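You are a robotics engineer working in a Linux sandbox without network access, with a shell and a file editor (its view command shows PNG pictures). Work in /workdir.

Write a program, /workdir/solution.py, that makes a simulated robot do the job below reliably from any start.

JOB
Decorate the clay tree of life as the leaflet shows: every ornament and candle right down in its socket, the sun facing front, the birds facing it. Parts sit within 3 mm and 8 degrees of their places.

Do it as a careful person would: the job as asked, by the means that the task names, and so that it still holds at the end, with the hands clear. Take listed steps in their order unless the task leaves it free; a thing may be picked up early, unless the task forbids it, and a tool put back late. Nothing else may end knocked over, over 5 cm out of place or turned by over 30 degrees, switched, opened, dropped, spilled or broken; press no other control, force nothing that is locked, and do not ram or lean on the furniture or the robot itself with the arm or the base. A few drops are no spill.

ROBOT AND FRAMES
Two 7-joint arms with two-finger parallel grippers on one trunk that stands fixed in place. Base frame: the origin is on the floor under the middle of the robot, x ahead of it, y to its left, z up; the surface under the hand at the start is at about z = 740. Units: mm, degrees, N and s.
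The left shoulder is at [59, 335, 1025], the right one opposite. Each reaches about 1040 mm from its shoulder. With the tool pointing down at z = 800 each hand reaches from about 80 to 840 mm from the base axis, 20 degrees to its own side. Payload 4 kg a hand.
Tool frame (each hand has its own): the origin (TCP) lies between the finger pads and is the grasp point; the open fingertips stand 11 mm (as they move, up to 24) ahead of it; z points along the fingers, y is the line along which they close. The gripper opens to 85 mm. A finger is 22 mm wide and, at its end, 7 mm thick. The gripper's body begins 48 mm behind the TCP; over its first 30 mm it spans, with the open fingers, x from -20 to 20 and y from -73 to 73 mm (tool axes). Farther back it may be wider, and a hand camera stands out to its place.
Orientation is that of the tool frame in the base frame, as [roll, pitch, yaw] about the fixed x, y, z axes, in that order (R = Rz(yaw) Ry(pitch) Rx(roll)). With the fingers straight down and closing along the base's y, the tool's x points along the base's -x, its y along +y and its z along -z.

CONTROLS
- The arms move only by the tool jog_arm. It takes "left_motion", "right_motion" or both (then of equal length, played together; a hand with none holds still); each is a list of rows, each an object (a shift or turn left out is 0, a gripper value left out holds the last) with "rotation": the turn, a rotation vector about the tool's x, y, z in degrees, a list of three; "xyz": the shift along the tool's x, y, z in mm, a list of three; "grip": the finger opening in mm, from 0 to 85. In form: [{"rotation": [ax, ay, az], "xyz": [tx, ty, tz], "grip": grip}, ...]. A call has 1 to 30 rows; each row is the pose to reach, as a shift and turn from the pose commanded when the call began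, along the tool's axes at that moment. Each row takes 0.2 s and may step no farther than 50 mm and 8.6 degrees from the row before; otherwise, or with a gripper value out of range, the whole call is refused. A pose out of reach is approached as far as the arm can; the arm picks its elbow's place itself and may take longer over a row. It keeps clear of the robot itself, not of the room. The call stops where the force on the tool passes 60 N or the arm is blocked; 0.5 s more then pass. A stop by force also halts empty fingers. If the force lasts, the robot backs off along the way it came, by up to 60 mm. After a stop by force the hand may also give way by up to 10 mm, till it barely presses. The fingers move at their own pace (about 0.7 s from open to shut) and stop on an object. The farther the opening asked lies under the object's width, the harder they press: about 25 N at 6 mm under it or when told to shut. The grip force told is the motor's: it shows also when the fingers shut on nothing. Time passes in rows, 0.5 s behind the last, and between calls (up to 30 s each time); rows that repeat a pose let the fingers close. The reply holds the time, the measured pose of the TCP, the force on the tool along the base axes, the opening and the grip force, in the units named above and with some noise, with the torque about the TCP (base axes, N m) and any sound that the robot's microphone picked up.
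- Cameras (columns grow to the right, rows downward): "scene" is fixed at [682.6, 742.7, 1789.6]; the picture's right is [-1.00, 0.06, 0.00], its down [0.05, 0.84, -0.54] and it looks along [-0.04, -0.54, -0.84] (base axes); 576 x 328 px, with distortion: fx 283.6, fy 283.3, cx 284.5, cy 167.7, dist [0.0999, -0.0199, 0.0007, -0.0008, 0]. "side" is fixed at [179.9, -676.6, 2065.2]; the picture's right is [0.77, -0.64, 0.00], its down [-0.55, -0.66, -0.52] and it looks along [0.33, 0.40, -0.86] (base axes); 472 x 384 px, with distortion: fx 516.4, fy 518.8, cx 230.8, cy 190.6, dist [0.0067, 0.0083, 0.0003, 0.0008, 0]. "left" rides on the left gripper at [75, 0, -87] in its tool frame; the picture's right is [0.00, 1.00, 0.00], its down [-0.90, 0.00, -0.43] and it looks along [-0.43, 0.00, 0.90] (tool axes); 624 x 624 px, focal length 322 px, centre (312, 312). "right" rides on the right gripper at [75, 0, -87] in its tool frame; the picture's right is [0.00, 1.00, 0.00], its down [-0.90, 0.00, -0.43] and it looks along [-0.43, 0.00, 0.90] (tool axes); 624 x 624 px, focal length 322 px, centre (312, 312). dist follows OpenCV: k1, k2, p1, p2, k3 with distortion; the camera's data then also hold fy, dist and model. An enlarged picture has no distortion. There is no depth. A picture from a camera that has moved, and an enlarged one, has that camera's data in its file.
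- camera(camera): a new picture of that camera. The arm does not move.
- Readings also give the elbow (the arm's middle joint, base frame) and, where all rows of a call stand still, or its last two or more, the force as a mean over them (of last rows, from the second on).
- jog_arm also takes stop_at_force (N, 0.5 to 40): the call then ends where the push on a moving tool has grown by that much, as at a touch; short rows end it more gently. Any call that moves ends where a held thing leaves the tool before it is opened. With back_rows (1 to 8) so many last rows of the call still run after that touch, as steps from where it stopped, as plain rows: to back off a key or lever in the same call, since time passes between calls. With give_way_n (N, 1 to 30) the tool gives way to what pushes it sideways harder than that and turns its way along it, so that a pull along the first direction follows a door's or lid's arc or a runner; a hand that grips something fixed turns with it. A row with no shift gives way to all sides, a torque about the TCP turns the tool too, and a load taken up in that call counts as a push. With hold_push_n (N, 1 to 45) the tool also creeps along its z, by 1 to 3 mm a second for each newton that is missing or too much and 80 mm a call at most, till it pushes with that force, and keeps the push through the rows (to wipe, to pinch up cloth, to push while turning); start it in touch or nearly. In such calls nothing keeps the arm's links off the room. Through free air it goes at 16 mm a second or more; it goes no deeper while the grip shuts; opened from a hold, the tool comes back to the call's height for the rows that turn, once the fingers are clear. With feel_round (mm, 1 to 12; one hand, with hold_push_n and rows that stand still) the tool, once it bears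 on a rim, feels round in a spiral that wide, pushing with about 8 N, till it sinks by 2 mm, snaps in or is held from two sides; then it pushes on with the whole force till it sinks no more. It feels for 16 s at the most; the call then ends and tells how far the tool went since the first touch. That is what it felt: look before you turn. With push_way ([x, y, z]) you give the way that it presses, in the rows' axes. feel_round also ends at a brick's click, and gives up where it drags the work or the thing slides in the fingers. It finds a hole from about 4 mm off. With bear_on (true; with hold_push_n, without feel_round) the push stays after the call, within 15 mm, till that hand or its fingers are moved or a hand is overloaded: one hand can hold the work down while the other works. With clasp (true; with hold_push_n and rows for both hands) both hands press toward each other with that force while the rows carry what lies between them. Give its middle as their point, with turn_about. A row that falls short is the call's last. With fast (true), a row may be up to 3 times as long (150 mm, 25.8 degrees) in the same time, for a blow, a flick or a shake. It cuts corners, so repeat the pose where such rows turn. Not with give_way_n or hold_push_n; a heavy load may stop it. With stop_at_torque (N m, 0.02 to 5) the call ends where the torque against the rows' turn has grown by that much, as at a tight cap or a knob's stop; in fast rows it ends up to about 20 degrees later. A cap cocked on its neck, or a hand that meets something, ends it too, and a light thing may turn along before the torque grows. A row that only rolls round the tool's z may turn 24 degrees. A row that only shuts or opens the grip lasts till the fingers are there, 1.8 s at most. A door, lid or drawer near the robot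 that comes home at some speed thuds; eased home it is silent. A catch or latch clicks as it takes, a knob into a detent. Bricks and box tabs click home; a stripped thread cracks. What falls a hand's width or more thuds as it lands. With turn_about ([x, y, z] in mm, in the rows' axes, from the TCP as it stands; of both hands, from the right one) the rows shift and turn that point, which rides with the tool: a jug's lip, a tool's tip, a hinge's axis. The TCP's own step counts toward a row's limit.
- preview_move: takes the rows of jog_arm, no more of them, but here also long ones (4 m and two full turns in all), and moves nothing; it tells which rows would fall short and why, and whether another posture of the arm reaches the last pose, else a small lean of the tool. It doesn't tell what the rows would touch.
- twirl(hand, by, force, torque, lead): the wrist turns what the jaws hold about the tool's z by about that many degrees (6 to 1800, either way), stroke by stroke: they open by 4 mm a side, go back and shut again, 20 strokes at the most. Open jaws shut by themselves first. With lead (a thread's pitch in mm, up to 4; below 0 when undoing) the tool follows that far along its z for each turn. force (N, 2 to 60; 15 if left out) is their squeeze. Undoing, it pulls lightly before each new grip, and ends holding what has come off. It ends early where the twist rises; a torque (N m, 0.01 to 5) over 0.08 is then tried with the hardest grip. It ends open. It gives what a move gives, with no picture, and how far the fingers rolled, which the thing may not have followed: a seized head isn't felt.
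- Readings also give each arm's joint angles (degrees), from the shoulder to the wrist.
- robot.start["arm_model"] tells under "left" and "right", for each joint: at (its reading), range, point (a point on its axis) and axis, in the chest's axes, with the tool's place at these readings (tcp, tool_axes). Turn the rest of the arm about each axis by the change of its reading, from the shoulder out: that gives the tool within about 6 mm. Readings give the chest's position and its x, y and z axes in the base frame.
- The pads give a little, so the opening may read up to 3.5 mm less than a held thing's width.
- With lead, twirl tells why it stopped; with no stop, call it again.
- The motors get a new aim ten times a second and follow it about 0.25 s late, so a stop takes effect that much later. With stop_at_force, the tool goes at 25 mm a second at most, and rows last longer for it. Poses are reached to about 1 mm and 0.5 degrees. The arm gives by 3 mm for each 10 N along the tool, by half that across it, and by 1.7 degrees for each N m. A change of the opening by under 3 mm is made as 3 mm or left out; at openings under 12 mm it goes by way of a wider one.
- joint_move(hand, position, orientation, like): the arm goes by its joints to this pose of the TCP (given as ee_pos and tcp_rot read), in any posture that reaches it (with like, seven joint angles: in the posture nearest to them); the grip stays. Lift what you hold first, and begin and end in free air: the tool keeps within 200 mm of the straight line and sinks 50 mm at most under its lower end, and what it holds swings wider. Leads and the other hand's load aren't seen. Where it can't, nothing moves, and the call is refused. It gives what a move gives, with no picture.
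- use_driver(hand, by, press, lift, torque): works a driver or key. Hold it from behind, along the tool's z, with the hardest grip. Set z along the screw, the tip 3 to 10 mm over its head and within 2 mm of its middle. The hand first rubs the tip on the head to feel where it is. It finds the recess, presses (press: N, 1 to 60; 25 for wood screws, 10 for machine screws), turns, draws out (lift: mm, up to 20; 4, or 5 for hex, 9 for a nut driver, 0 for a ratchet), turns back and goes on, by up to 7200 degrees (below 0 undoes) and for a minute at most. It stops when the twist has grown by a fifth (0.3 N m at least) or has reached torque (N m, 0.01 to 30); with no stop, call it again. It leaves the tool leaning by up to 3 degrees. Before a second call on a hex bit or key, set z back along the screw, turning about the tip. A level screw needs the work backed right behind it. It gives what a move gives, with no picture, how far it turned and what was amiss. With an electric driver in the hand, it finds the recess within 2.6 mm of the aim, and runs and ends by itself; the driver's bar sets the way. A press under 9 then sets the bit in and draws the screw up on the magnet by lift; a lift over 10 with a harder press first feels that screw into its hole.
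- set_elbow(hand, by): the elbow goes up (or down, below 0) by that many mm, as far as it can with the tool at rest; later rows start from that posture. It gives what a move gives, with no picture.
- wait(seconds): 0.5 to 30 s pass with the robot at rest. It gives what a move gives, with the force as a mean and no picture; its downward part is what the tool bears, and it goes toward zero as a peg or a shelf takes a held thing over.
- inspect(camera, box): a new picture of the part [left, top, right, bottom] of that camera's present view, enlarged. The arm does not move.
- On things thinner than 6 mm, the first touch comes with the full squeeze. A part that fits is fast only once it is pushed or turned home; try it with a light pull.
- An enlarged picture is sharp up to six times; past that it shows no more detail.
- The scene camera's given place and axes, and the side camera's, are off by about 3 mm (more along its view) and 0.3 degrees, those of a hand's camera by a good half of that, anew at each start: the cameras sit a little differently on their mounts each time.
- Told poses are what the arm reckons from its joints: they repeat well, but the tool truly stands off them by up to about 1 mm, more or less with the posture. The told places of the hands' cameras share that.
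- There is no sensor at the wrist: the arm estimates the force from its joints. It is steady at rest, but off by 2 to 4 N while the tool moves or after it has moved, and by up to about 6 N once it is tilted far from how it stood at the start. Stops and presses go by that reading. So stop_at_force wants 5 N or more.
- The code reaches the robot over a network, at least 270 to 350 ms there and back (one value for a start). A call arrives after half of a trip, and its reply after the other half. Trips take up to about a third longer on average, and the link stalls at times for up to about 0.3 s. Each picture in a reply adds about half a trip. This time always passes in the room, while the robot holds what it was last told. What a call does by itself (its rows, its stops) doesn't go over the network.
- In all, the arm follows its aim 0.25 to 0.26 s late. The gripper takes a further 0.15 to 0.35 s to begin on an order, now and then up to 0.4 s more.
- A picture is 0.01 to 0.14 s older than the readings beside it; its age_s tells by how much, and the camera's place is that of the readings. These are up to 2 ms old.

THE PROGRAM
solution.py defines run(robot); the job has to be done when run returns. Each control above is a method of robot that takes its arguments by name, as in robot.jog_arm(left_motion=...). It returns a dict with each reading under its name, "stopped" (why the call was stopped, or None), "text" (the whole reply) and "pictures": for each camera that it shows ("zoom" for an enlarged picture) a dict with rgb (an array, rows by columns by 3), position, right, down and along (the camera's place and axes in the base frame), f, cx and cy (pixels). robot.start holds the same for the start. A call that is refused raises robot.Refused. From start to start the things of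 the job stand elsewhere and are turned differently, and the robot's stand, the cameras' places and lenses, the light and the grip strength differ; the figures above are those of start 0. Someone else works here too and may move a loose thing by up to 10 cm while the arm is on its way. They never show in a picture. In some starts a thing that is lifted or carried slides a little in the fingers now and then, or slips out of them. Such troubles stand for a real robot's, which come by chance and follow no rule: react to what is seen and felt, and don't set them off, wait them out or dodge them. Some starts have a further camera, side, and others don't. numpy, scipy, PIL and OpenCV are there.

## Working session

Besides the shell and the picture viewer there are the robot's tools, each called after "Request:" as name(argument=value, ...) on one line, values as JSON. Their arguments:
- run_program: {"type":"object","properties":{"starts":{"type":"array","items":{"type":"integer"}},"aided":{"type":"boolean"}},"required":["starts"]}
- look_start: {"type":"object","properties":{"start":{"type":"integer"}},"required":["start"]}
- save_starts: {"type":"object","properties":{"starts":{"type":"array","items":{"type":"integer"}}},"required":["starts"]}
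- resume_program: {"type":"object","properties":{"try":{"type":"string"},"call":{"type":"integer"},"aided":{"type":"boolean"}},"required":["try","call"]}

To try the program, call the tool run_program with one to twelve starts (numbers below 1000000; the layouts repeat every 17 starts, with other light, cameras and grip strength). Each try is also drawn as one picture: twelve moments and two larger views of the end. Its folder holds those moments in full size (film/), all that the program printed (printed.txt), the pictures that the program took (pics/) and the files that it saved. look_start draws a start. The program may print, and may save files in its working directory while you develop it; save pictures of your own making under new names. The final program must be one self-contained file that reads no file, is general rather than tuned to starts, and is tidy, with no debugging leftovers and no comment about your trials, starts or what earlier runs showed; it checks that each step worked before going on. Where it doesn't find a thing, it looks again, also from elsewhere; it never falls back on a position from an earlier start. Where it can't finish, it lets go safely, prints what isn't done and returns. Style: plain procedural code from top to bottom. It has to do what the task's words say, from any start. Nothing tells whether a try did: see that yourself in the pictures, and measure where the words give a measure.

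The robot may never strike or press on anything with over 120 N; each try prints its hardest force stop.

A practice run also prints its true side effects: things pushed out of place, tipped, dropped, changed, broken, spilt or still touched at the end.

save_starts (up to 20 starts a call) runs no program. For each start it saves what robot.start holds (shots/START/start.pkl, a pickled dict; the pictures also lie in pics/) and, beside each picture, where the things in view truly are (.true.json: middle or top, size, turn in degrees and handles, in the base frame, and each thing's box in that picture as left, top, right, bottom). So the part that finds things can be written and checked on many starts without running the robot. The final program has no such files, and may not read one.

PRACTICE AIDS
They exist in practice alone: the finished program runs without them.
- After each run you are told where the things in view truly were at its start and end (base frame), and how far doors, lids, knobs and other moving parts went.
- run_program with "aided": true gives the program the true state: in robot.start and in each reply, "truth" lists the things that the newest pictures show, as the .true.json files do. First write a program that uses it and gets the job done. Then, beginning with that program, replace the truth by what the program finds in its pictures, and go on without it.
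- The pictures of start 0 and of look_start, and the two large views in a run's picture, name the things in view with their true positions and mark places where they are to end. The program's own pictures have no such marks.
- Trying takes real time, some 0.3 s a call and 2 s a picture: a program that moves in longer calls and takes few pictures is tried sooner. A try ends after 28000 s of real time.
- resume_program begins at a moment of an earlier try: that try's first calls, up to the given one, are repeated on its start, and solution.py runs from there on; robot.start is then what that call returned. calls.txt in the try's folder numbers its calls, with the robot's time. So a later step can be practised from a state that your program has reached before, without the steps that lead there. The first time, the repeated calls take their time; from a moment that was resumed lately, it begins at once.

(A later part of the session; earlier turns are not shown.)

```bash
cd /workdir && cat dev/p2.py
```

```text
# ---------------------------------------------------------------- pictures

# Each colour is a stroke in the plane of log(red / green) and log(blue / green), taken
# against the table's grey: its two ends and its width.
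COLOURS = {"red": ((0.95, -0.03), (1.6, -0.25), 0.15), "pink": ((0.45, 0.28), (1.0, 0.55), 0.15),
           "blue": ((-0.2, 0.4), (-0.55, 0.75), 0.17), "green": ((-0.4, -0.4), (-0.8, -0.7), 0.2),
           "yellow": ((0.22, -0.8), (0.28, -2.2), 0.14), "orange": ((0.55, -0.6), (0.8, -1.4), 0.12),
           "clay": ((0.45, -0.28), (0.8, -0.6), 0.1), "wood": ((0.15, -0.25), (0.3, -0.47), 0.06),
           "wax": ((0.03, -0.16), (0.21, -0.4), 0.035), "pale wax": ((0.04, -0.18), (0.09, -0.25), 0.03),
           "peg": ((0.22, -0.28), (0.38, -0.55), 0.09),
           "grey": ((-0.02, 0.02), (0.02, -0.02), 0.035),
           "white": ((-0.02, 0.02), (0.08, -0.1), 0.07), "print": ((0.22, -0.14), (0.8, -0.55), 0.08)}


def project(pic, points):
    local = carry(inverse(pic["pose"]), points)
    return pic["f"] * local[..., :2] / np.maximum(local[..., 2:], 1.0) + pic["centre"]


def depth(pic, points):
    return (points - pic["pose"][:3, 3]) @ pic["pose"][:3, 2]


def at_height(pic, pixels, z):
    """Where the rays through these pixels meet the level z."""
    flat = (np.asarray(pixels, float) - pic["centre"]) / pic["f"]
    ray = flat @ pic["pose"][:3, :2].T + pic["pose"][:3, 2]
    return pic["pose"][:3, 3] + ray * (z - pic["pose"][2, 3]) / np.minimum(ray[..., 2:], -1e-3)


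def sample(image, pixels):
    """The image at these pixels (rows by columns by 2), and 0 outside it."""
    return cv2.remap(image, pixels.astype(np.float32), None, cv2.INTER_LINEAR)


def paint(image, pixels, value):
    hull = cv2.convexHull(np.clip(pixels, -4000, 4000).astype(np.float32))
    cv2.fillConvexPoly(image, np.round(hull * 8).astype(np.int32), value, shift=3)


def told(shot):
    """The camera's pose as the robot tells it."""
    pose = shift(*shot["position"])
    pose[:3, :3] = Rotation.from_matrix(np.c_[shot["right"], shot["down"], shot["along"]]).as_matrix()
    return pose


def make_picture(shot, hand, tool, opening, offset, grey):
    """A hand camera's picture, with the camera's corrected pose and a mask of the free view."""
    pose = shift(*(tool[:3, :3] @ offset)) @ told(shot)
    pic = {"rgb": np.asarray(shot["rgb"], np.float32), "pose": pose, "f": shot["f"], "hand": hand,
           "centre": np.array([shot["cx"], shot["cy"]]) - 0.5, "tool": tool, "opening": opening,
           "grey": grey, "maps": {}}
    free = np.ones(pic["rgb"].shape[:2], np.float32)
    for low, high, rounding in finger_boxes(opening):
        for side in (-1, 1):
            box = block(np.subtract(low, rounding + 0.6), np.add(high, rounding + 0.6)) * (1, side, 1)
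            paint(free, project(pic, carry(tool, box)), 0)
    free[max(int(pic["centre"][1] + 0.64 * pic["f"]), 0):] = 0
    pic["free"] = free
    return pic


def table_grey(pics):
    """The table's colour in these pictures, as the two log ratios."""
    found = []
    for pic in pics:
        rgb = pic["rgb"][(pic["free"] > 0) & (pic["rgb"].min(2) > 80)][::7]
        ratios = np.log((rgb[:, [0, 2]] + 4) / (rgb[:, [1]] + 4))
        found.append(ratios[np.abs(ratios - (0.05, -0.07)).max(1) < 0.16])
    return np.median(np.vstack(found), 0)


def likeness(pic, colour):
    """For each pixel, how well it matches the colour, from 0 to 1."""
    maps = pic["maps"]
    if not maps:
        soft = cv2.GaussianBlur(pic["rgb"], (0, 0), 0.7) + 4
        maps["ratios"] = np.log(soft[..., [0, 2]] / soft[..., [1]]) - np.float32(pic["grey"])
        maps["light"] = soft.max(2)
    if colour not in maps:
        if colour == "dark":
            maps[colour] = np.clip((110 - maps["light"]) / 40, 0, 1)
        elif colour == "hole":
            maps[colour] = np.clip((0.8 - maps["light"] / cv2.blur(maps["light"], (161, 161))) / 0.3, 0, 1)
        else:
            a, b, width = (np.float32(v) for v in COLOURS[colour])
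            along = np.clip((maps["ratios"] - a) @ (b - a) / ((b - a) @ (b - a)), 0, 1)
            off = ((maps["ratios"] - a - along[..., None] * (b - a)) ** 2).sum(2) / width ** 2
            floor = 60 if colour in ("white", "wax", "pale wax", "wood", "print") else 20
            maps[colour] = np.clip((maps["light"] - floor) / 25, 0, 1) / (1 + (off / 2) ** 2)
    return maps[colour]


def in_view(pic, point, border=8):
    u, v = project(pic, point)
    rows, columns = pic["free"].shape
    return (depth(pic, point) > 50 and border < u < columns - border and border < v < rows - border
            and pic["free"][int(v), int(u)] > 0)


def outline(pic, pieces, blinds):
    """Points on the visible outline of placed pieces: place, pixel, outward normal and colour."""
    everything = list(pieces) + [(None, points) for points in blinds]
    pixels = [project(pic, points) for _, points in everything]
    depths = [depth(pic, points.mean(0)) for _, points in everything]
    labels = np.zeros(pic["free"].shape, np.float32)
    for i in np.argsort(depths)[::-1]:
        if depths[i] > 40:
            paint(labels, pixels[i], float(i + 1))
    names = np.array([""] + [colour or "blind" for colour, _ in everything])
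    found = []
    for i, (colour, points) in enumerate(pieces):
        if depths[i] < 40:
            continue
        ring = cv2.convexHull(pixels[i].astype(np.float32), returnPoints=False)[:, 0]
        ring = np.r_[ring, ring[0]]
        sides = np.diff(pixels[i][ring], axis=0)
        lengths = np.linalg.norm(sides, axis=1) + 1e-9
        ends = np.cumsum(lengths)
        marks = np.arange(0.5, ends[-1], max(2.5, ends[-1] / 80, pic["f"] / depths[i]))
        k = np.searchsorted(ends, marks)
        back = ((ends[k] - marks) / lengths[k])[:, None]
        place = points[ring[k + 1]] * (1 - back) + points[ring[k]] * back
        found.append(np.c_[place, np.c_[sides[k, 1], -sides[k, 0]] / lengths[k, None], np.full(len(k), i + 1)])
    found = np.vstack(found + [np.zeros((0, 6))])
    place, normal, own = found[:, :3], found[:, 3:5], found[:, 5].astype(int)
    pixel = project(pic, place)
    size = np.array(labels.shape[::-1]) - 1
    inner, outer = (np.clip(np.round(pixel + d * normal), 0, size).astype(int).T[::-1] for d in (-1.2, 2.5))
    keep = ((pixel > 4) & (pixel < size - 4)).all(1) & (labels[tuple(inner)] == own)
    beyond = labels[tuple(outer)].astype(int)
    keep &= (names[beyond] != names[own]) & (names[beyond] != "blind")
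    between = np.abs(carry(inverse(pic["tool"]), place)[:, 1]) < pic["opening"] / 2 - 1
    keep &= between | (names[own] == "dark") | ((pic["free"][tuple(inner)] > 0) & (pic["free"][tuple(outer)] > 0))
    return place[keep], pixel[keep], normal[keep], names[own][keep]


def find_edges(pic, pieces, blinds, reach):
    """Looks across the outline, up to reach, for the picture's edges.

    Gives for each point its place, the direction across, the gap to the edge, the edge's
    quality from 0 to 1 and the size of a pixel there.
    """
    place, pixel, normal, colours = outline(pic, pieces, blinds)
    if not len(place):
        return np.zeros((0, 9))
    grain = depth(pic, place) / pic["f"]
    span = max(reach / np.median(grain), 2.0)
    step = max(span / 12, 0.5)
    side = max(2, int(round(2 / step)))
    ticks = np.arange(-int(span / step) - side, int(span / step) + side + 1) * step
    line = pixel[:, None] + normal[:, None] * ticks[:, None]
    rgb = np.sqrt(sample(pic["rgb"], line))
    like = np.zeros(line.shape[:2], np.float32)
    for colour in set(colours):
        like[colours == colour] = sample(likeness(pic, colour), line[colours == colour])
    slope = np.linalg.norm(ndimage.gaussian_filter1d(rgb, max(0.7 / step, 0.7), axis=1, order=1), axis=2)[:, side:-side]
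    contrast = np.linalg.norm(rgb[:, 2 * side:] - rgb[:, :-2 * side], axis=2)
    inside, outside = like[:, :-2 * side], like[:, 2 * side:]
    plain = np.isin(colours, ("white", "wax", "peg"))[:, None]
    quality = np.minimum(contrast / 1.2, 1) * inside * (1 - np.where(plain, 0.4, 0.8) * outside)
    ticks = ticks[side:-side]
    best = (quality * np.sqrt(slope) * np.exp(-0.5 * (ticks / span) ** 2)).argmax(1)
    near = np.abs(ticks - ticks[best, None]) <= max(1.5, step)
    weight = slope ** 2 * near + 1e-12
    gap = (weight @ ticks) / weight.sum(1) * grain
    axes, flat = pic["pose"][:3, :3], (pixel - pic["centre"]) / pic["f"]
    across = normal @ axes[:, :2].T - (normal * flat).sum(1)[:, None] * axes[:, 2]
    return np.c_[place, across, gap, quality[np.arange(len(best)), best], grain]


def placed(shape, pose):
    return [(colour, carry(pose, points)) for colour, points in shape]


def fit(pics, shape, pose, loose, reaches, blinds=(), axes=np.eye(3), pivot=None):
    """Moves a shape onto the edges in the pictures; gives its pose and the share of its outline found.

    loose tells how far it is free to shift along and to turn about the axes, at the pivot.
    """
    if pivot is None:
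        pivot = np.mean([points.mean(0) for _, points in shape], 0)
    stiff, total, support = 1 / np.square(loose, dtype=float), np.zeros(6), 0.0
    for reach in reaches:
        edges = np.vstack([find_edges(pic, placed(shape, pose), blinds, reach) for pic in pics] + [np.zeros((0, 9))])
        if len(edges) < 8:
            return pose, 0.0
        middle = carry(pose, pivot)
        across, gap, quality, grain = edges[:, 3:6], edges[:, 6], edges[:, 7], edges[:, 8]
        slopes = np.c_[across @ axes, np.radians(np.cross(edges[:, :3] - middle, across)) @ axes]
        noise = np.hypot(0.15, 0.5 * grain)
        trust = quality / noise ** 2 * min(1.0, 60 / len(edges))
        change = np.zeros(6)
        for scale in (reach, reach / 2, reach / 3, reach / 4):
            weight = trust / (1 + ((gap - slopes @ change) / np.maximum(scale, 2 * noise)) ** 2) ** 2
            change = np.linalg.solve(slopes.T * weight @ slopes + np.diag(stiff), slopes.T @ (weight * gap) - stiff * total)
        total += change
        spin = np.eye(4)
        spin[:3, :3] = Rotation.from_rotvec(axes @ change[3:], degrees=True).as_matrix()
        pose = shift(*(middle + axes @ change[:3])) @ spin @ shift(*-middle) @ pose
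        support = np.mean((np.abs(gap - slopes @ change) < 0.45 + grain) & (quality > 0.2))
    return pose, support


def scan(pics, marks, around, spans, steps):
    """The upright pose on a grid of x, y and yaw at which marks best meet their colours, and its score.

    marks is a list of points, colour and weight.
    """
    grid = np.stack(np.meshgrid(*(c + np.arange(-s, s + d / 2, d) for c, s, d in zip(around, spans, steps))), -1).reshape(-1, 3)
    c, s = np.cos(np.radians(grid[:, 2:])), np.sin(np.radians(grid[:, 2:]))
    score = np.zeros(len(grid))
    for points, colour, weight in marks:
        x, y, z = np.asarray(points, float).T
        places = np.float32(np.stack([grid[:, :1] + c * x - s * y, grid[:, 1:2] + s * x + c * y, TABLE + z + 0 * c], -1))
        hits, views = np.zeros((2,) + places.shape[:2])
        for pic in pics:
            blur = 0.3 * steps[0] * pic["f"] / max(pic["pose"][2, 3] - TABLE, 100)
            both = cv2.GaussianBlur(np.dstack([likeness(pic, colour) * pic["free"], pic["free"]]), (0, 0), blur)
            seen = sample(both, project(pic, places))
            hits += seen[..., 0]
            views += seen[..., 1]
        score += weight * (hits / (views + 0.3)).mean(1)
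    return grid[score.argmax()], score.max()


def upright(x, y, yaw, z=TABLE):
    return shift(x, y, z) @ turn("z", yaw)


def plan_view(pics, colour, z):
    """The colour's likeness at the level z over the work area, in cells of 3 mm, and the cells' places."""
    x, y = np.meshgrid(np.arange(240, 1020, 3.0), np.arange(-720, 760, 3.0))
    places = np.dstack([x, y, np.full_like(x, z)])
    hits, views = np.zeros((2,) + x.shape)
    for pic in pics:
        pixels = project(pic, places)
        hits += sample(likeness(pic, colour) * pic["free"], pixels)
        views += sample(pic["free"], pixels)
    return hits / (views + 0.1), places


# ---------------------------------------------------------------- finding the things

FOOT = lathe([(1, 0), (1, 8), (0.85, 13), (0.3, 22)], 48) * (110, 80, 1)
RACK_HOLES = [(x, y, RACK_HEIGHT) for x in (-69, 0, 69) for y in (-69, 0, 69)]
RACK = [("wood", block((-RACK_SIDE / 2, -RACK_SIDE / 2, RACK_HEIGHT - 0.5), (RACK_SIDE / 2, RACK_SIDE / 2, RACK_HEIGHT)))]
LEAFLET_SIZE = (426.0, 305.0)
LEAFLET_LEAN = turn("y", 30)


def seat(tree, index):
    """The pose of the part that belongs in this socket."""
    kind, mouth, yaw = SOCKETS[index]
    return tree @ shift(*mouth) @ shift(z=-sink(kind)) @ turn("z", yaw)


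def sink(kind):
    """How deep a part goes into its hole."""
    return 18.5 if kind == "candle" else PEG


def showing(kind, sunk):
    """A part's shape without what is hidden when it stands in a hole."""
    if not sunk:
        return SHAPES[kind]
    return [(colour, np.maximum(points, (-99, -99, sink(kind)))) for colour, points in SHAPES[kind] if colour != "peg"]


def tree_shape(filled):
    return [piece for i, (kind, mouth, _) in enumerate(SOCKETS) for piece in socket_shape(kind, mouth)[:1 if i in filled else 2]]


def worn(tree, filled):
    """The pieces of the parts in the tree, which hide what is behind them."""
    return [points for i in filled for _, points in placed(showing(SOCKETS[i][0], True), seat(tree, i))]


def find_tree(pics, filled):
    """The tree's pose, by its clay and then by its sockets, and the share of their outlines found."""
    clay, places = plan_view(pics, "clay", TABLE + 14)
    middle = places.reshape(-1, 3)[cv2.blur(clay, (45, 45)).argmax()]
    boughs = np.vstack([branch(mouth)[5:13:3] for _, mouth, _ in SOCKETS])
    rim = lathe([(1, 8)], 24)
    marks = [(boughs, "clay", 1.0), (rim * (100, 70, 1), "clay", 0.5), (rim * (120, 90, 1), "clay", -0.5)]
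    rough, _ = scan(pics, marks, (*middle[:2], 0), (32, 32, 180), (8, 8, 5))
    fits = []
    for half_turn in (0, 180):
        tree = upright(*scan(pics, marks, rough + (0, 0, half_turn), (12, 12, 6), (3, 3, 1))[0])
        fits.append(fit(pics, tree_shape(filled), tree, (20, 20, 1, 0.1, 0.1, 8), (7, 5, 3, 2, 1.5), worn(tree, filled)))
    return max(fits, key=lambda result: result[1])


def find_table(pics):
    """The outline of the grey top on which the work stands."""
    grey, places = plan_view(pics, "grey", TABLE)
    mask = cv2.morphologyEx(np.uint8(grey > 0.5), cv2.MORPH_OPEN, np.ones((7, 7), np.uint8))
    _, labels, stats, _ = cv2.connectedComponentsWithStats(mask)
    large = np.flatnonzero(stats[1:, 4] > 0.2 * stats[1:, 4].max()) + 1
    return cv2.convexHull(np.float32(places[np.isin(labels, large)][:, :2]))


def on_table(table, point):
    """How far the point is inside the table's outline."""
    return cv2.pointPolygonTest(table, (float(point[0]), float(point[1])), True)


def find_racks(pics):
    wood, places = plan_view(pics, "wood", TABLE + RACK_HEIGHT)
    mask = cv2.morphologyEx(np.uint8(wood > 0.45), cv2.MORPH_OPEN, np.ones((5, 5), np.uint8))
    racks = []
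    for contour in cv2.findContours(mask, cv2.RETR_EXTERNAL, cv2.CHAIN_APPROX_NONE)[0]:
        (x, y), sides, yaw = cv2.minAreaRect(np.float32(places[contour[:, 0, 1], contour[:, 0, 0], :2]))
        if np.abs(np.subtract(sides, RACK_SIDE)).max() < 35:
            racks.append(fit(pics, RACK, upright(x, y, yaw), (20, 20, 0.1, 0.01, 0.01, 10), (12, 6, 3, 2))[0])
    return racks


def hole_shape(wide):
    return [("hole", lathe([(7.5 if wide else 3.4, 0)]))]


def find_holes(pics, racks, parts):
    """The racks' holes, empty or not, each as its place and whether it is a candle's wide one."""
    holes = [(carry(part["pose"], (0, 0, sink(part["kind"]))), part["kind"] == "candle")
             for part in parts if part["sunk"] and part["pose"][2, 3] < TABLE + RACK_HEIGHT]
    for place in (carry(rack, hole) for rack in racks for hole in RACK_HOLES):
        near = sorted((pic for pic in pics if in_view(pic, place)), key=lambda pic: np.linalg.norm(pic["pose"][:3, 3] - place))[:2]
        for wide in (True, False):
            if all(np.linalg.norm(place - other) > 20 for other, _ in holes):
                pose, support = fit(near, hole_shape(wide), shift(*place), (3, 3, 0.01, 0.01, 0.01, 0.01), (4, 3, 2))
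                holes += [(pose[:3, 3], wide)] if support > 0.6 else []
    return holes


def find_leaflet(pics):
    """The leaflet's pose, by the six drawings on it."""
    drawings = ((-2, 36, 10), (-137, 58, 32), (135, 167, 11), (134, 24, 10), (-2, 165, 10), (-137, 164, 10))
    ink = [(0, y + a, z + b * (half - 7)) for y, z, half in drawings for a in (-24, 0, 24) for b in (-1, 1)]
    paper = [(0, y + a, z - half - 7) for y, z, half in drawings for a in (-35, 0, 35)] + [(0, y, 104) for y in (-170, -137, -104)]
    marks = [(carry(LEAFLET_LEAN, ink), "print", 1.0), (carry(LEAFLET_LEAN, paper), "print", -0.5),
             (carry(LEAFLET_LEAN, paper), "white", 0.3)]
    guess, _ = scan(pics, marks, (840, 0, 0), (208, 544, 24), (16, 32, 6))
    guess, _ = scan(pics, marks, guess, (20, 32, 6), (5, 8, 1.5))
    guess, score = scan(pics, marks, guess, (6, 9, 2), (2, 3, 0.5))
    return upright(*guess), score


# For each part: the colour that gives it away, the middle of its head, its symmetry
# about the peg, and the ways it can lie, as its lean and its roll about the peg.
LOOKS = {"yellow flower": ("yellow", (0, 0, 36), 60, ((65, 0), (170, 0))),
         "pink flower": ("pink", (0, 0, 36), 60, ((65, 0), (170, 0))),
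         "blue flower": ("blue", (0, 0, 36), 60, ((65, 0), (170, 0))),
         "apple": ("red", (0, 0, 35.4), 0, ((73, 0),)),
         "leaf": ("green", (0, 0, 38), 180, ((96, 90),)),
         "sun": ("orange", (0, 0, 43), 180, ((94, 90),)),
         "bird": ("blue", (-3, 0, 35), 360, ((84, 90), (84, 270))),
         "candle": ("pale wax", (0, 0, 50), 0, ((90, 0),))}


def corners(kind):
    return np.vstack([points for _, points in SHAPES[kind]])


def lowered(kind, pose, level):
    """The pose shifted so that the part's head is over the origin and it touches this level."""
    x, y, _ = carry(pose, LOOKS[kind][1])
    return shift(-x, -y, level - carry(pose, corners(kind))[:, 2].min()) @ pose


def resting(kind, lean, roll, level):
    return lowered(kind, turn("y", lean) @ turn("z", roll), level)


def stances(kind):
    """The ways a part may be met: its pose over the origin, the yaws to try, and what bears it."""
    _, _, symmetry, lying = LOOKS[kind]
    yaws = np.arange(0, max(symmetry, 1), 15)
    found = [(resting(kind, 0, 0, TABLE + RACK_HEIGHT - sink(kind)), yaws, "hole")]
    for bearer, level in (("table", TABLE), ("rack", TABLE + RACK_HEIGHT)):
        found += [(resting(kind, 0, 0, level), yaws, bearer)]
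        found += [(resting(kind, lean, roll, level), np.arange(0, 360, 20), bearer) for lean, roll in lying]
    return found


def bearers(racks, point):
    """What may bear a part whose head is over this point."""
    for rack in racks:
        local = carry(inverse(rack), point)[:2]
        if np.linalg.norm(np.array(RACK_HOLES)[:, :2] - local, axis=1).min() < 9:
            return ("hole", "rack")
        if np.abs(local).max() < RACK_SIDE / 2 + 5:
            return ("rack",) if np.abs(local).max() < RACK_SIDE / 2 - 5 else ("rack", "table")
    return ("table",)


def match(pic, kind, pose, sunk, slack, patches):
    """How well the part's colours match the picture within slack of this pose: score and best pose."""
    colour, head = LOOKS[kind][:2]
    middle = carry(pose, head)
    scale, at = depth(pic, middle) / pic["f"], project(pic, middle)
    pieces = placed(showing(kind, sunk), pose)
    shades = sorted({c for c, _ in pieces})
    labels = np.zeros((97, 97), np.uint8)
    for shade, points in sorted(pieces, key=lambda piece: -depth(pic, piece[1].mean(0))):
        paint(labels, (project(pic, points) - at) * scale + 48, shades.index(shade) + 1)
    key = (round(at[0]), round(at[1]), round(scale, 2))
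    if key not in patches:
        ticks = np.arange(-48 - slack, 49 + slack) / scale
        window = np.dstack(np.meshgrid(at[0] + ticks, at[1] + ticks))
        free = sample(pic["free"], window)
        patches[key] = {c: sample(likeness(pic, c), window) * free + 0.4 * (1 - free) for c, _ in SHAPES[kind]}
    halo = np.float32(cv2.dilate(labels, np.ones((11, 11), np.uint8)) > 0) * (labels == 0)
    total, area = 0.0, 1e-6
    for i, shade in enumerate(shades):
        weight = {"white": 0.3, "peg": 0.5}.get(shade, 1.0)
        stencil = np.float32(labels == i + 1) * weight
        area += stencil.sum()
        total = total + cv2.matchTemplate(patches[key][shade], stencil - 0.7 * halo * (shade in colour), cv2.TM_CCORR)
    row, column = np.unravel_index(total.argmax(), total.shape)
    moved = at_height(pic, at + (np.array([column, row]) - slack) / scale, middle[2]) - middle
    return total.max() / area, shift(*moved) @ pose


def blobs(pic, kind, table):
    """The pixels at which patches of the part's colour lie, the largest first."""
    mask = np.uint8(likeness(pic, LOOKS[kind][0]) * pic["free"] > 0.5)
    mask = cv2.morphologyEx(mask, cv2.MORPH_OPEN, np.ones((3, 3), np.uint8))
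    _, _, stats, middles = cv2.connectedComponentsWithStats(mask)
    found = []
    for box, pixel in zip(stats[1:], middles[1:]):
        place = at_height(pic, pixel, TABLE + 30)
        area = box[4] * (depth(pic, place) / pic["f"]) ** 2
        if on_table(table, place) > -25 and (40 if kind in ("bird", "candle") else 110) < area < 3500:
            found.append((area, pixel))
    return [pixel for _, pixel in sorted(found, key=lambda blob: -blob[0])]


def settle(pics, kind, pose, sunk, reaches=(5, 3, 2, 1.5)):
    """Fits a part to the pictures that show it, and rates the result."""
    head = LOOKS[kind][1]
    pics = sorted((pic for pic in pics if in_view(pic, carry(pose, head))), key=lambda pic: depth(pic, carry(pose, head)))[:4]
    loose = (10, 10, 0.2, 0.5, 0.5, 15) if lean_of(pose) < 12 else (10, 10, 2 if len(pics) > 1 else 0.5, 0.7, 3, 15)
    along = turn("z", np.degrees(np.arctan2(pose[1, 2], pose[0, 2])))[:3, :3]
    pose, support = fit(pics, showing(kind, sunk), pose, loose, reaches, axes=along, pivot=head)
    scores = sorted(match(pic, kind, pose, sunk, 1, {})[0] for pic in pics)[-2:]
    return {"kind": kind, "pose": pose, "sunk": sunk, "support": support, "score": (np.mean(scores or [0]) + support) / 2}


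def identify(pics, pic, kind, pixel, racks):
    """The best reading of the patch at this pixel as such a part, or None."""
    readings, patches, head = [], {}, LOOKS[kind][1]
    for pose, yaws, bearer in stances(kind):
        x, y, _ = at_height(pic, pixel, carry(pose, head)[2])
        score, pose = max((match(pic, kind, upright(x, y, yaw, 0) @ pose, bearer == "hole", 14, patches) for yaw in yaws),
                          key=lambda reading: reading[0])
        if bearer in bearers(racks, carry(pose, head)):
            readings.append((score, pose, bearer == "hole"))
    least = max([0.35] + [score - 0.15 for score, _, _ in readings])
    parts = [settle(pics, kind, pose, sunk) for score, pose, sunk in readings if score >= least]
    return max(parts, key=lambda part: part["score"] + 0.06 * part["sunk"] + 0.03 * (lean_of(part["pose"]) < 12), default=None)


def head_of(part):
    return carry(part["pose"], LOOKS[part["kind"]][1])


def on_leaflet(pic, pixel, leaflet):
    sheet = carry(leaflet @ LEAFLET_LEAN, block((0, -LEAFLET_SIZE[0] / 2, 18), (0, LEAFLET_SIZE[0] / 2, LEAFLET_SIZE[1])))
    return cv2.pointPolygonTest(cv2.convexHull(np.float32(project(pic, sheet))), tuple(map(float, pixel)), False) > 0


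def find_parts(world, pics, kinds):
    """The loose parts of these kinds that the pictures show, the surest first."""
    tree, table, racks, leaflet = (world[name] for name in ("tree", "table", "racks", "leaflet"))
    found = []
    sockets = [(carry(tree, np.add(mouth, (0, 0, up))), 22) for _, mouth, _ in SOCKETS for up in (-10, 22)]
    for kind in kinds:
        for pic in pics:
            for pixel in blobs(pic, kind, table):
                taken = sockets + [(head_of(part), 24 if part["kind"] in (kind, "bird") else 12)
                                   for part in found if part["score"] > 0.7]
                if any(np.linalg.norm(project(pic, point) - pixel) * depth(pic, point) / pic["f"] < radius
                       for point, radius in taken) or (leaflet is not None and on_leaflet(pic, pixel, leaflet)):
                    continue
                found += filter(None, [identify(pics, pic, kind, pixel, racks)])
    parts = []
    for part in sorted(found, key=lambda part: -part["score"]):
        if (part["score"] > 0.5 and on_table(table, head_of(part)) > 3
                and all(np.linalg.norm(head_of(part) - head_of(other)) > 20 for other in parts)):
            parts.append(part)
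    return parts


def camera_offset(pics):
    """How far the camera truly sits from its told place, in the tool's frame, by the fingers in its pictures."""
    shifts = []
    for pic in pics:
        pose, support = fit([pic], pad_shape(pic["opening"]), pic["tool"], (5, 5, 5, 0.01, 0.01, 0.01), (5, 3, 2, 1, 0.6))
        if support > 0.3:
            shifts.append(-(inverse(pic["tool"]) @ pose)[:3, 3])
    return np.median(shifts, 0) if shifts else np.zeros(3)
```

```bash
cd /workdir && cat dev/p3.py
```

```text
# ---------------------------------------------------------------- room for the hand
# A hand's station is the x, y and z of its TCP, the heading of its fingers (which counts
# whole turns), their tilt from the vertical toward that heading, and their roll.

SIDES = {"left": 1, "right": -1}
FINGERS_DOWN = np.diag([-1.0, 1.0, -1.0, 1.0])
WRIST, UPPER_ARM, FOREARM = 309.0, 420.5, 314.5
STRETCH = 727.0
HAND_BOXES = [((-20, -42, -95), (20, 42, -50), 3.0), ((-20, -20, -160), (20, 20, -110), 21.0),
              ((-18, -18, -330), (18, 18, -180), 35.0), ((35, -16, -125), (103, 16, -80), 4.0),
              ((35, -48, -190), (86, 48, -130), 4.0), ((-56, -22, -128), (-30, 22, -80), 4.0)]


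def pose_of(station):
    return shift(*station[:3]) @ turn("z", station[3]) @ turn("y", -station[4]) @ turn("x", station[5]) @ FINGERS_DOWN


def station_of(pose, near):
    level = pose @ FINGERS_DOWN
    tilt, roll = np.degrees([np.arcsin(np.clip(level[2, 0], -1, 1)), np.arctan2(level[2, 1], level[2, 2])])
    return np.array([*pose[:3, 3], near + wrap(yaw_of(level) - near), tilt, roll])


def wrist_of(world, hand, pose):
    """The way from the shoulder to the wrist, and its bearing."""
    way = pose[:3, 3] - WRIST * pose[:3, 2] - world["shoulder"][hand]
    return way, np.degrees(np.arctan2(way[1], way[0]))


def raised(station, by):
    return station + (0, 0, by, 0, 0, 0)


def backed(station, by):
    return np.r_[station[:3] - by * pose_of(station)[:3, 2], station[3:]]


def spare_reach(world, hand, station):
    """How far the arm is from the nearest of its limits; 3 mm count as a degree."""
    pose = pose_of(station)
    way, bearing = wrist_of(world, hand, pose)
    length = np.linalg.norm(way)
    slope = np.arcsin(way[2] / length) - np.arccos(np.clip((FOREARM ** 2 + length ** 2 - UPPER_ARM ** 2) / (2 * FOREARM * length), -1, 1))
    forearm = np.r_[np.cos(slope) * way[:2] / np.linalg.norm(way[:2]), np.sin(slope)]
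    bend = np.degrees(np.arccos(np.clip(forearm @ pose[:3, 2], -1, 1)))
    twist = SIDES[hand] * (station[3] - bearing)
    return min(STRETCH - length, np.linalg.norm(way[:2]) - 270, 3 * min(114 - bend, bend - 18), 1.2 * min(twist + 20, 375 - twist))


def within_reach(world, hand, station):
    """The station, drawn toward the shoulder as far as the arm's length requires."""
    way, _ = wrist_of(world, hand, pose_of(station))
    over = np.linalg.norm(way[:2]) - np.sqrt(max(STRETCH ** 2 - way[2] ** 2, 0))
    return station - np.r_[max(over, 0) * way[:2] / np.linalg.norm(way[:2]), 0, 0, 0, 0]


def cloud(shape, radius=1.0):
    """Points that fill a shape, each with a radius."""
    points = np.vstack([(t * piece[:, None] + (1 - t) * piece[::3]).reshape(-1, 3)
                        for _, piece in shape for t in (1, 0.75, 0.5, 0.25)])
    points = points[np.argsort(-np.linalg.norm(points - points.mean(0), axis=1))]
    points = points[np.unique(np.floor(points / 5), axis=0, return_index=True)[1]]
    return np.c_[points, np.full(len(points), radius)]


def grid(xs, ys, zs, radius):
    return np.array([(x, y, z, radius) for x in xs for y in ys for z in zs], float)


def tree_cloud():
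    foot = grid(np.arange(-108, 109, 9), np.arange(-81, 82, 9), [0], 8)
    out = np.hypot(foot[:, 0] / 104, foot[:, 1] / 74)
    foot[:, 2] = 16 - 13 * out
    return np.vstack([foot[out < 1], grid([0], [45], np.arange(15, 150, 8), 19)]
                     + [np.c_[branch(mouth), np.full(16, 9.5)] for _, mouth, _ in SOCKETS]
                     + [cloud(socket_shape(kind, mouth)[:1]) for kind, mouth, _ in SOCKETS])


def leaflet_cloud():
    sheet = grid([0], np.linspace(-0.5, 0.5, 36) * LEAFLET_SIZE[0], np.linspace(0, 1, 26) * LEAFLET_SIZE[1], 7)
    return np.c_[carry(LEAFLET_LEAN, sheet[:, :3]), sheet[:, 3]]


CLOUDS = {kind: cloud(shape) for kind, shape in SHAPES.items()}
CLOUDS.update(tree=tree_cloud(), leaflet=leaflet_cloud(),
              rack=grid(*[np.linspace(3 - RACK_SIDE / 2, RACK_SIDE / 2 - 3, 25)] * 2, [RACK_HEIGHT - 4], 3))


def obstacles(world, without=None):
    """Everything on the table as points with a radius, but for this part."""
    things = ([("tree", world["tree"]), ("leaflet", world["leaflet"])] + [("rack", rack) for rack in world["racks"]]
              + [(part["kind"], part["pose"]) for part in world["parts"] if part is not without]
              + [(SOCKETS[i][0], seat(world["tree"], i)) for i in world["filled"]])
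    return np.vstack([np.c_[carry(pose, CLOUDS[name][:, :3]), CLOUDS[name][:, 3]] for name, pose in things if pose is not None]
                     + [np.zeros((0, 4))])


def hand_shape(opening, load=None):
    """The hand and what it holds, as the middles, half sizes and roundings of boxes."""
    boxes = finger_boxes(opening) + HAND_BOXES
    if load:
        girth = np.abs(CLOUDS[load["kind"]][:, :2]).max() + 1
        boxes = boxes + [(point, point, radius) for z, radius in ((3, 4), (10, 4), (18, 8), (38, girth), (56, 9))
                         for point in [carry(load["held"], (0, 0, z))]]
    low, high, rounding = (np.array(column, float) for column in zip(*boxes))
    return (low + high) / 2, (high - low) / 2, rounding


def clearance(things, shape, station):
    """The least gap between the hand, whose two sides are alike, and the table or a thing on it."""
    middles, halves, rounding = shape
    pose = pose_of(station)
    up = pose[2, :3]
    gap = pose[2, 3] + (middles @ (up[0], -abs(up[1]), up[2]) - halves @ np.abs(up) - rounding).min() - TABLE + 2
    local = (things[:, :3] - pose[:3, 3]) @ pose[:3, :3]
    local[:, 1] = np.abs(local[:, 1])
    near = (np.abs(local[:, 0] - 25) < 115) & (local[:, 1] < 100) & (local[:, 2] < 100)
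    if near.any():
        outside = np.maximum(np.abs(local[near, None] - middles) - halves, 0)
        gap = min(gap, (np.sqrt(np.einsum("ijk,ijk->ij", outside, outside)) - rounding - things[near, 3:]).min())
    return min(gap, 30.0)


def between(start, goal, step=30.0, swing=7.0):
    """Evenly spaced stations after the start, up to the goal."""
    change = goal - start
    count = int(np.ceil(max(np.linalg.norm(change[:3]) / step, np.abs(change[3:]).sum() / swing, 1)))
    return [start + change * (i + 1) / count for i in range(count)]


def routes(world, hand, start, goal, shape, things):
    """Ways through free air from the start to the goal, the lowest first."""
    ends = [(end, clearance(things, shape, end), spare_reach(world, hand, end)) for end in (start, goal)]
    least_reach = min(-8, *(reach - 8 for _, _, reach in ends))

    def free(station, margin):
        wanted = min(margin, *(gap - 2 + margin / 100 * np.linalg.norm(station[:3] - end[:3]) for end, gap, _ in ends))
        return spare_reach(world, hand, station) > least_reach and clearance(things, shape, station) > wanted

    high = max(start[2], goal[2])
    heights = [None] + [h for h in high + np.array([0, 30, 60, 100, 150, 210, 280]) if h < max(1150, high + 1)]
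    for margin, height in ((margin, height) for margin in (14, 5) for height in heights):
        for steep, inward in ((0, 0), (0, 110), (1, 0), (1, 110), (1, 220)) if height else ((0, 0),):
            corners = [start, goal]
            if height:
                first, last = (np.r_[end[:2], height, end[3], end[4] * (1 - steep), 0] for end in (start, goal))
                corners = [start, first, (first + last) / 2 - (inward, 0, 0, 0, 0, 0), last, goal]
            path = [s for a, b in zip(corners, corners[1:]) for s in between(a, b, 15, 3.5)]
            path = [within_reach(world, hand, s) for s in path[:-1]] + [goal]
            if all(free(station, margin) for station in path[::-4] + path):
                yield path


def paced(start, path, step, swing=7.5):
    """The path as rows that start and end gently."""
    path = np.array([start] + path)
    changes = np.diff(path, axis=0)
    lengths = np.maximum(np.linalg.norm(changes[:, :3], axis=1) / step, np.abs(changes[:, 3:]).sum(1) / swing)
    marks = np.r_[0, np.cumsum(lengths + 1e-9)]
    count = int(np.ceil(marks[-1])) + 3
    speeds = np.minimum(np.minimum(np.arange(1, count + 1), np.arange(count, 0, -1)), 4)
    times = np.cumsum(speeds) / speeds.sum() * marks[-1]
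    return list(np.array([np.interp(times, marks, column) for column in path.T]).T)


# ---------------------------------------------------------------- choosing a grip

# For each part: the height at which it is held, and the ways round that the fingers can
# take it, as their headings in its frame, its width there, and what speaks against it.
FLOWER_GRIPS = (38.0, ((range(0, 360, 20), 36.5, 0),))
GRIPS = {"yellow flower": FLOWER_GRIPS, "pink flower": FLOWER_GRIPS, "blue flower": FLOWER_GRIPS,
         "apple": (35.4, ((range(0, 360, 20), 28.5, 0),)),
         "leaf": (40.0, (((0, 180), 7.0, 0), ((90, 270), 24.0, 12))),
         "sun": (43.0, (((0, 180), 12.0, 0), ((90, 270), 44.0, 12))),
         "bird": (34.0, (((0, 180), 20.5, 0), ((90, 270), 38.0, 20))),
         "candle": (50.0, ((range(0, 360, 20), 14.0, 0),))}
# The tilt against the peg and its cost: tilted forward, the hand's camera sees peg and hole.
TILTS = ((22, 0), (32, 0.5), (13, 2.5), (45, 3), (58, 6), (3, 8), (70, 10))
# A part that is only laid down elsewhere can be held at any tilt.
ANY_TILTS = [(sign * tilt, 2) for tilt in (10, 30, 50, 70, 85, 100) for sign in (1, -1)]
FINGER_ROOM = 14.0
LOOK_BACK = 70.0
HOVER = 6.0
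DETOUR = 16.0


def grips(kind, tilts):
    """Every grip on such a part: the tool's pose in its frame, the width and the cost."""
    height, ways_round = GRIPS[kind]
    return [(shift(z=height) @ turn("z", heading) @ turn("y", -tilt) @ FINGERS_DOWN @ shift(z=over - fingertip(width)),
             width, against + tilt_cost + shallow)
            for headings, width, against in ways_round for heading in headings for tilt, tilt_cost in tilts
            for over, shallow in ((10, 0), (4.5, 5))]


def rate_station(world, hand, station, width, things):
    """The cost of taking or leaving a part here; infinite where the hand has no room or reach.

    A plan keeps more to spare than a hand that already holds the part.
    """
    spare = 0 if world["load"] else 2
    if abs(station[5]) > 28 - spare or abs(station[4]) > 74 - spare:
        return np.inf
    visits = [station, raised(station, 30), backed(station, 25), within_reach(world, hand, backed(station, LOOK_BACK))]
    reach = min(spare_reach(world, hand, visit) for visit in visits[:3])
    if reach < 3 * spare - 6:
        return np.inf
    shape, gap = hand_shape(width + FINGER_ROOM), 30.0
    for visit in visits:
        gap = min(gap, clearance(things, shape, visit))
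        if gap < 0.5 + spare:
            return np.inf
    return 0.6 * max(12 - gap, 0) + 0.12 * max(30 - reach, 0) + 0.2 * abs(station[5])


def stations_for(world, hand, pose, width, things, rated):
    """The usable stations for this pose of the tool, each after its cost; rated keeps the answers."""
    key = (hand, width, np.round(pose * 50).astype(int).tobytes())
    if key not in rated:
        bearing = wrist_of(world, hand, pose)[1]
        both = {round(station[3]): station for twist in (150, 205) for station in [station_of(pose, bearing + SIDES[hand] * twist)]}
        rated[key] = [(cost, station) for station in both.values()
                      for cost in [rate_station(world, hand, station, width, things)] if cost < np.inf]
    return rated[key]


def ways(world, part, start, goals):
    """The ways to take a part from the start and set it at one of the goals, the best first."""
    things, rated, found = obstacles(world, part), {}, []
    for hand in SIDES:
        for grip, width, cost in grips(part["kind"], TILTS if lean_of(goals[0]["pose"]) < 12 else ANY_TILTS) if goals else ():
            for pick_cost, pick in stations_for(world, hand, start @ grip, width, things, rated):
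                pick_cost += sum(6 for failed in world["failed"] if np.abs(failed - pick).max() < 9)
                found += [{"part": part, "hand": hand, "grip": grip, "width": width, "goal": goal, "pick": pick,
                           "cost": cost + pick_cost + place_cost + 0.012 * abs(place[3] - pick[3])}
                          for goal in goals
                          for place_cost, place in stations_for(world, hand, goal["pose"] @ grip, width, things, rated)]
    return sorted(found, key=lambda way: way["cost"])


def socket_goals(world, index):
    """The poses in this socket that come to the same for its part."""
    return [{"pose": seat(world["tree"], index) @ turn("z", yaw), "socket": index}
            for yaw in range(0, 360, LOOKS[SOCKETS[index][0]][2] or 20)]


def rack_goals(world, part):
    """Poses for the part in the racks' nearest free holes."""
    kind, things = part["kind"], obstacles(world, part)
    holes = [place for place, wide in sorted(world["holes"], key=lambda hole: np.linalg.norm(hole[0] - head_of(part)))
             if wide == (kind == "candle") and np.linalg.norm(things[:, :3] - (place + (0, 0, 24)), axis=1).min() > 20]
    return [{"pose": upright(*place[:2], yaw, place[2] - sink(kind)), "hole": shift(*place)}
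            for place in holes[:10] for yaw in range(0, 360, 30)]


def table_goals(world, part):
    """Poses for the part on the open table near it: lying, or tilted as it is now."""
    kind, things, near = part["kind"], obstacles(world, part), head_of(part)[:2]
    spots = [np.array([x, y]) for x in range(420, 800, 40) for y in range(-600, 601, 40) if on_table(world["table"], (x, y)) > 70]
    spots.sort(key=lambda spot: np.linalg.norm(spot - near) / 8 - min(np.linalg.norm(things[:, :2] - spot, axis=1).min(), 110))
    poses = ([lowered(kind, part["pose"], TABLE)] if world["load"] else
             [resting(kind, lean, roll, TABLE) for lean, roll in LOOKS[kind][3] if lean < 120])
    return [{"pose": upright(*spot, yaw, 0) @ pose} for spot in spots[:9:3] for pose in poses for yaw in range(0, 360, 30)]


def plan(world, index):
    """The best way to bring a part to this socket or, failing that, to a rest from which there is one."""
    kind = SOCKETS[index][0]
    parts = [part for part in world["parts"] if part["kind"] == kind]
    empty = [i for i, socket in enumerate(SOCKETS) if socket[0] == kind and i not in world["filled"]]
    if not parts:
        return None
    apart = [[np.sum((head_of(part) - seat(world["tree"], i)[:3, 3]) ** 2) for i in empty] for part in parts]
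    nearest = [parts[k] for k, i in zip(*optimize.linear_sum_assignment(apart)) if empty[i] == index]
    goals = socket_goals(world, index)
    options = [dict(way, cost=way["cost"] + 8 * all(part is not other for other in nearest))
               for part in parts for way in ways(world, part, part["pose"], goals)[:1]]
    for rests, penalty in ((rack_goals, DETOUR), (table_goals, 1.5 * DETOUR)):
        for part in nearest or parts if all(way["cost"] > penalty + 4 for way in options) else ():
            first_legs = {}
            for way in ways(world, part, part["pose"], rests(world, part)):
                same = (*way["goal"]["pose"][:3, 2:].round().ravel(), round(wrap(yaw_of(way["goal"]["pose"]), LOOKS[kind][2] or 1)))
                first_legs.setdefault(same, way)
            for way in list(first_legs.values())[:40]:
                onward = [second["cost"] for second in ways(world, part, way["goal"]["pose"], goals)[:1]]
                options.append(dict(way, cost=penalty + way["cost"] + min(onward + [60])))
    return min(options, key=lambda way: way["cost"], default=None)
```

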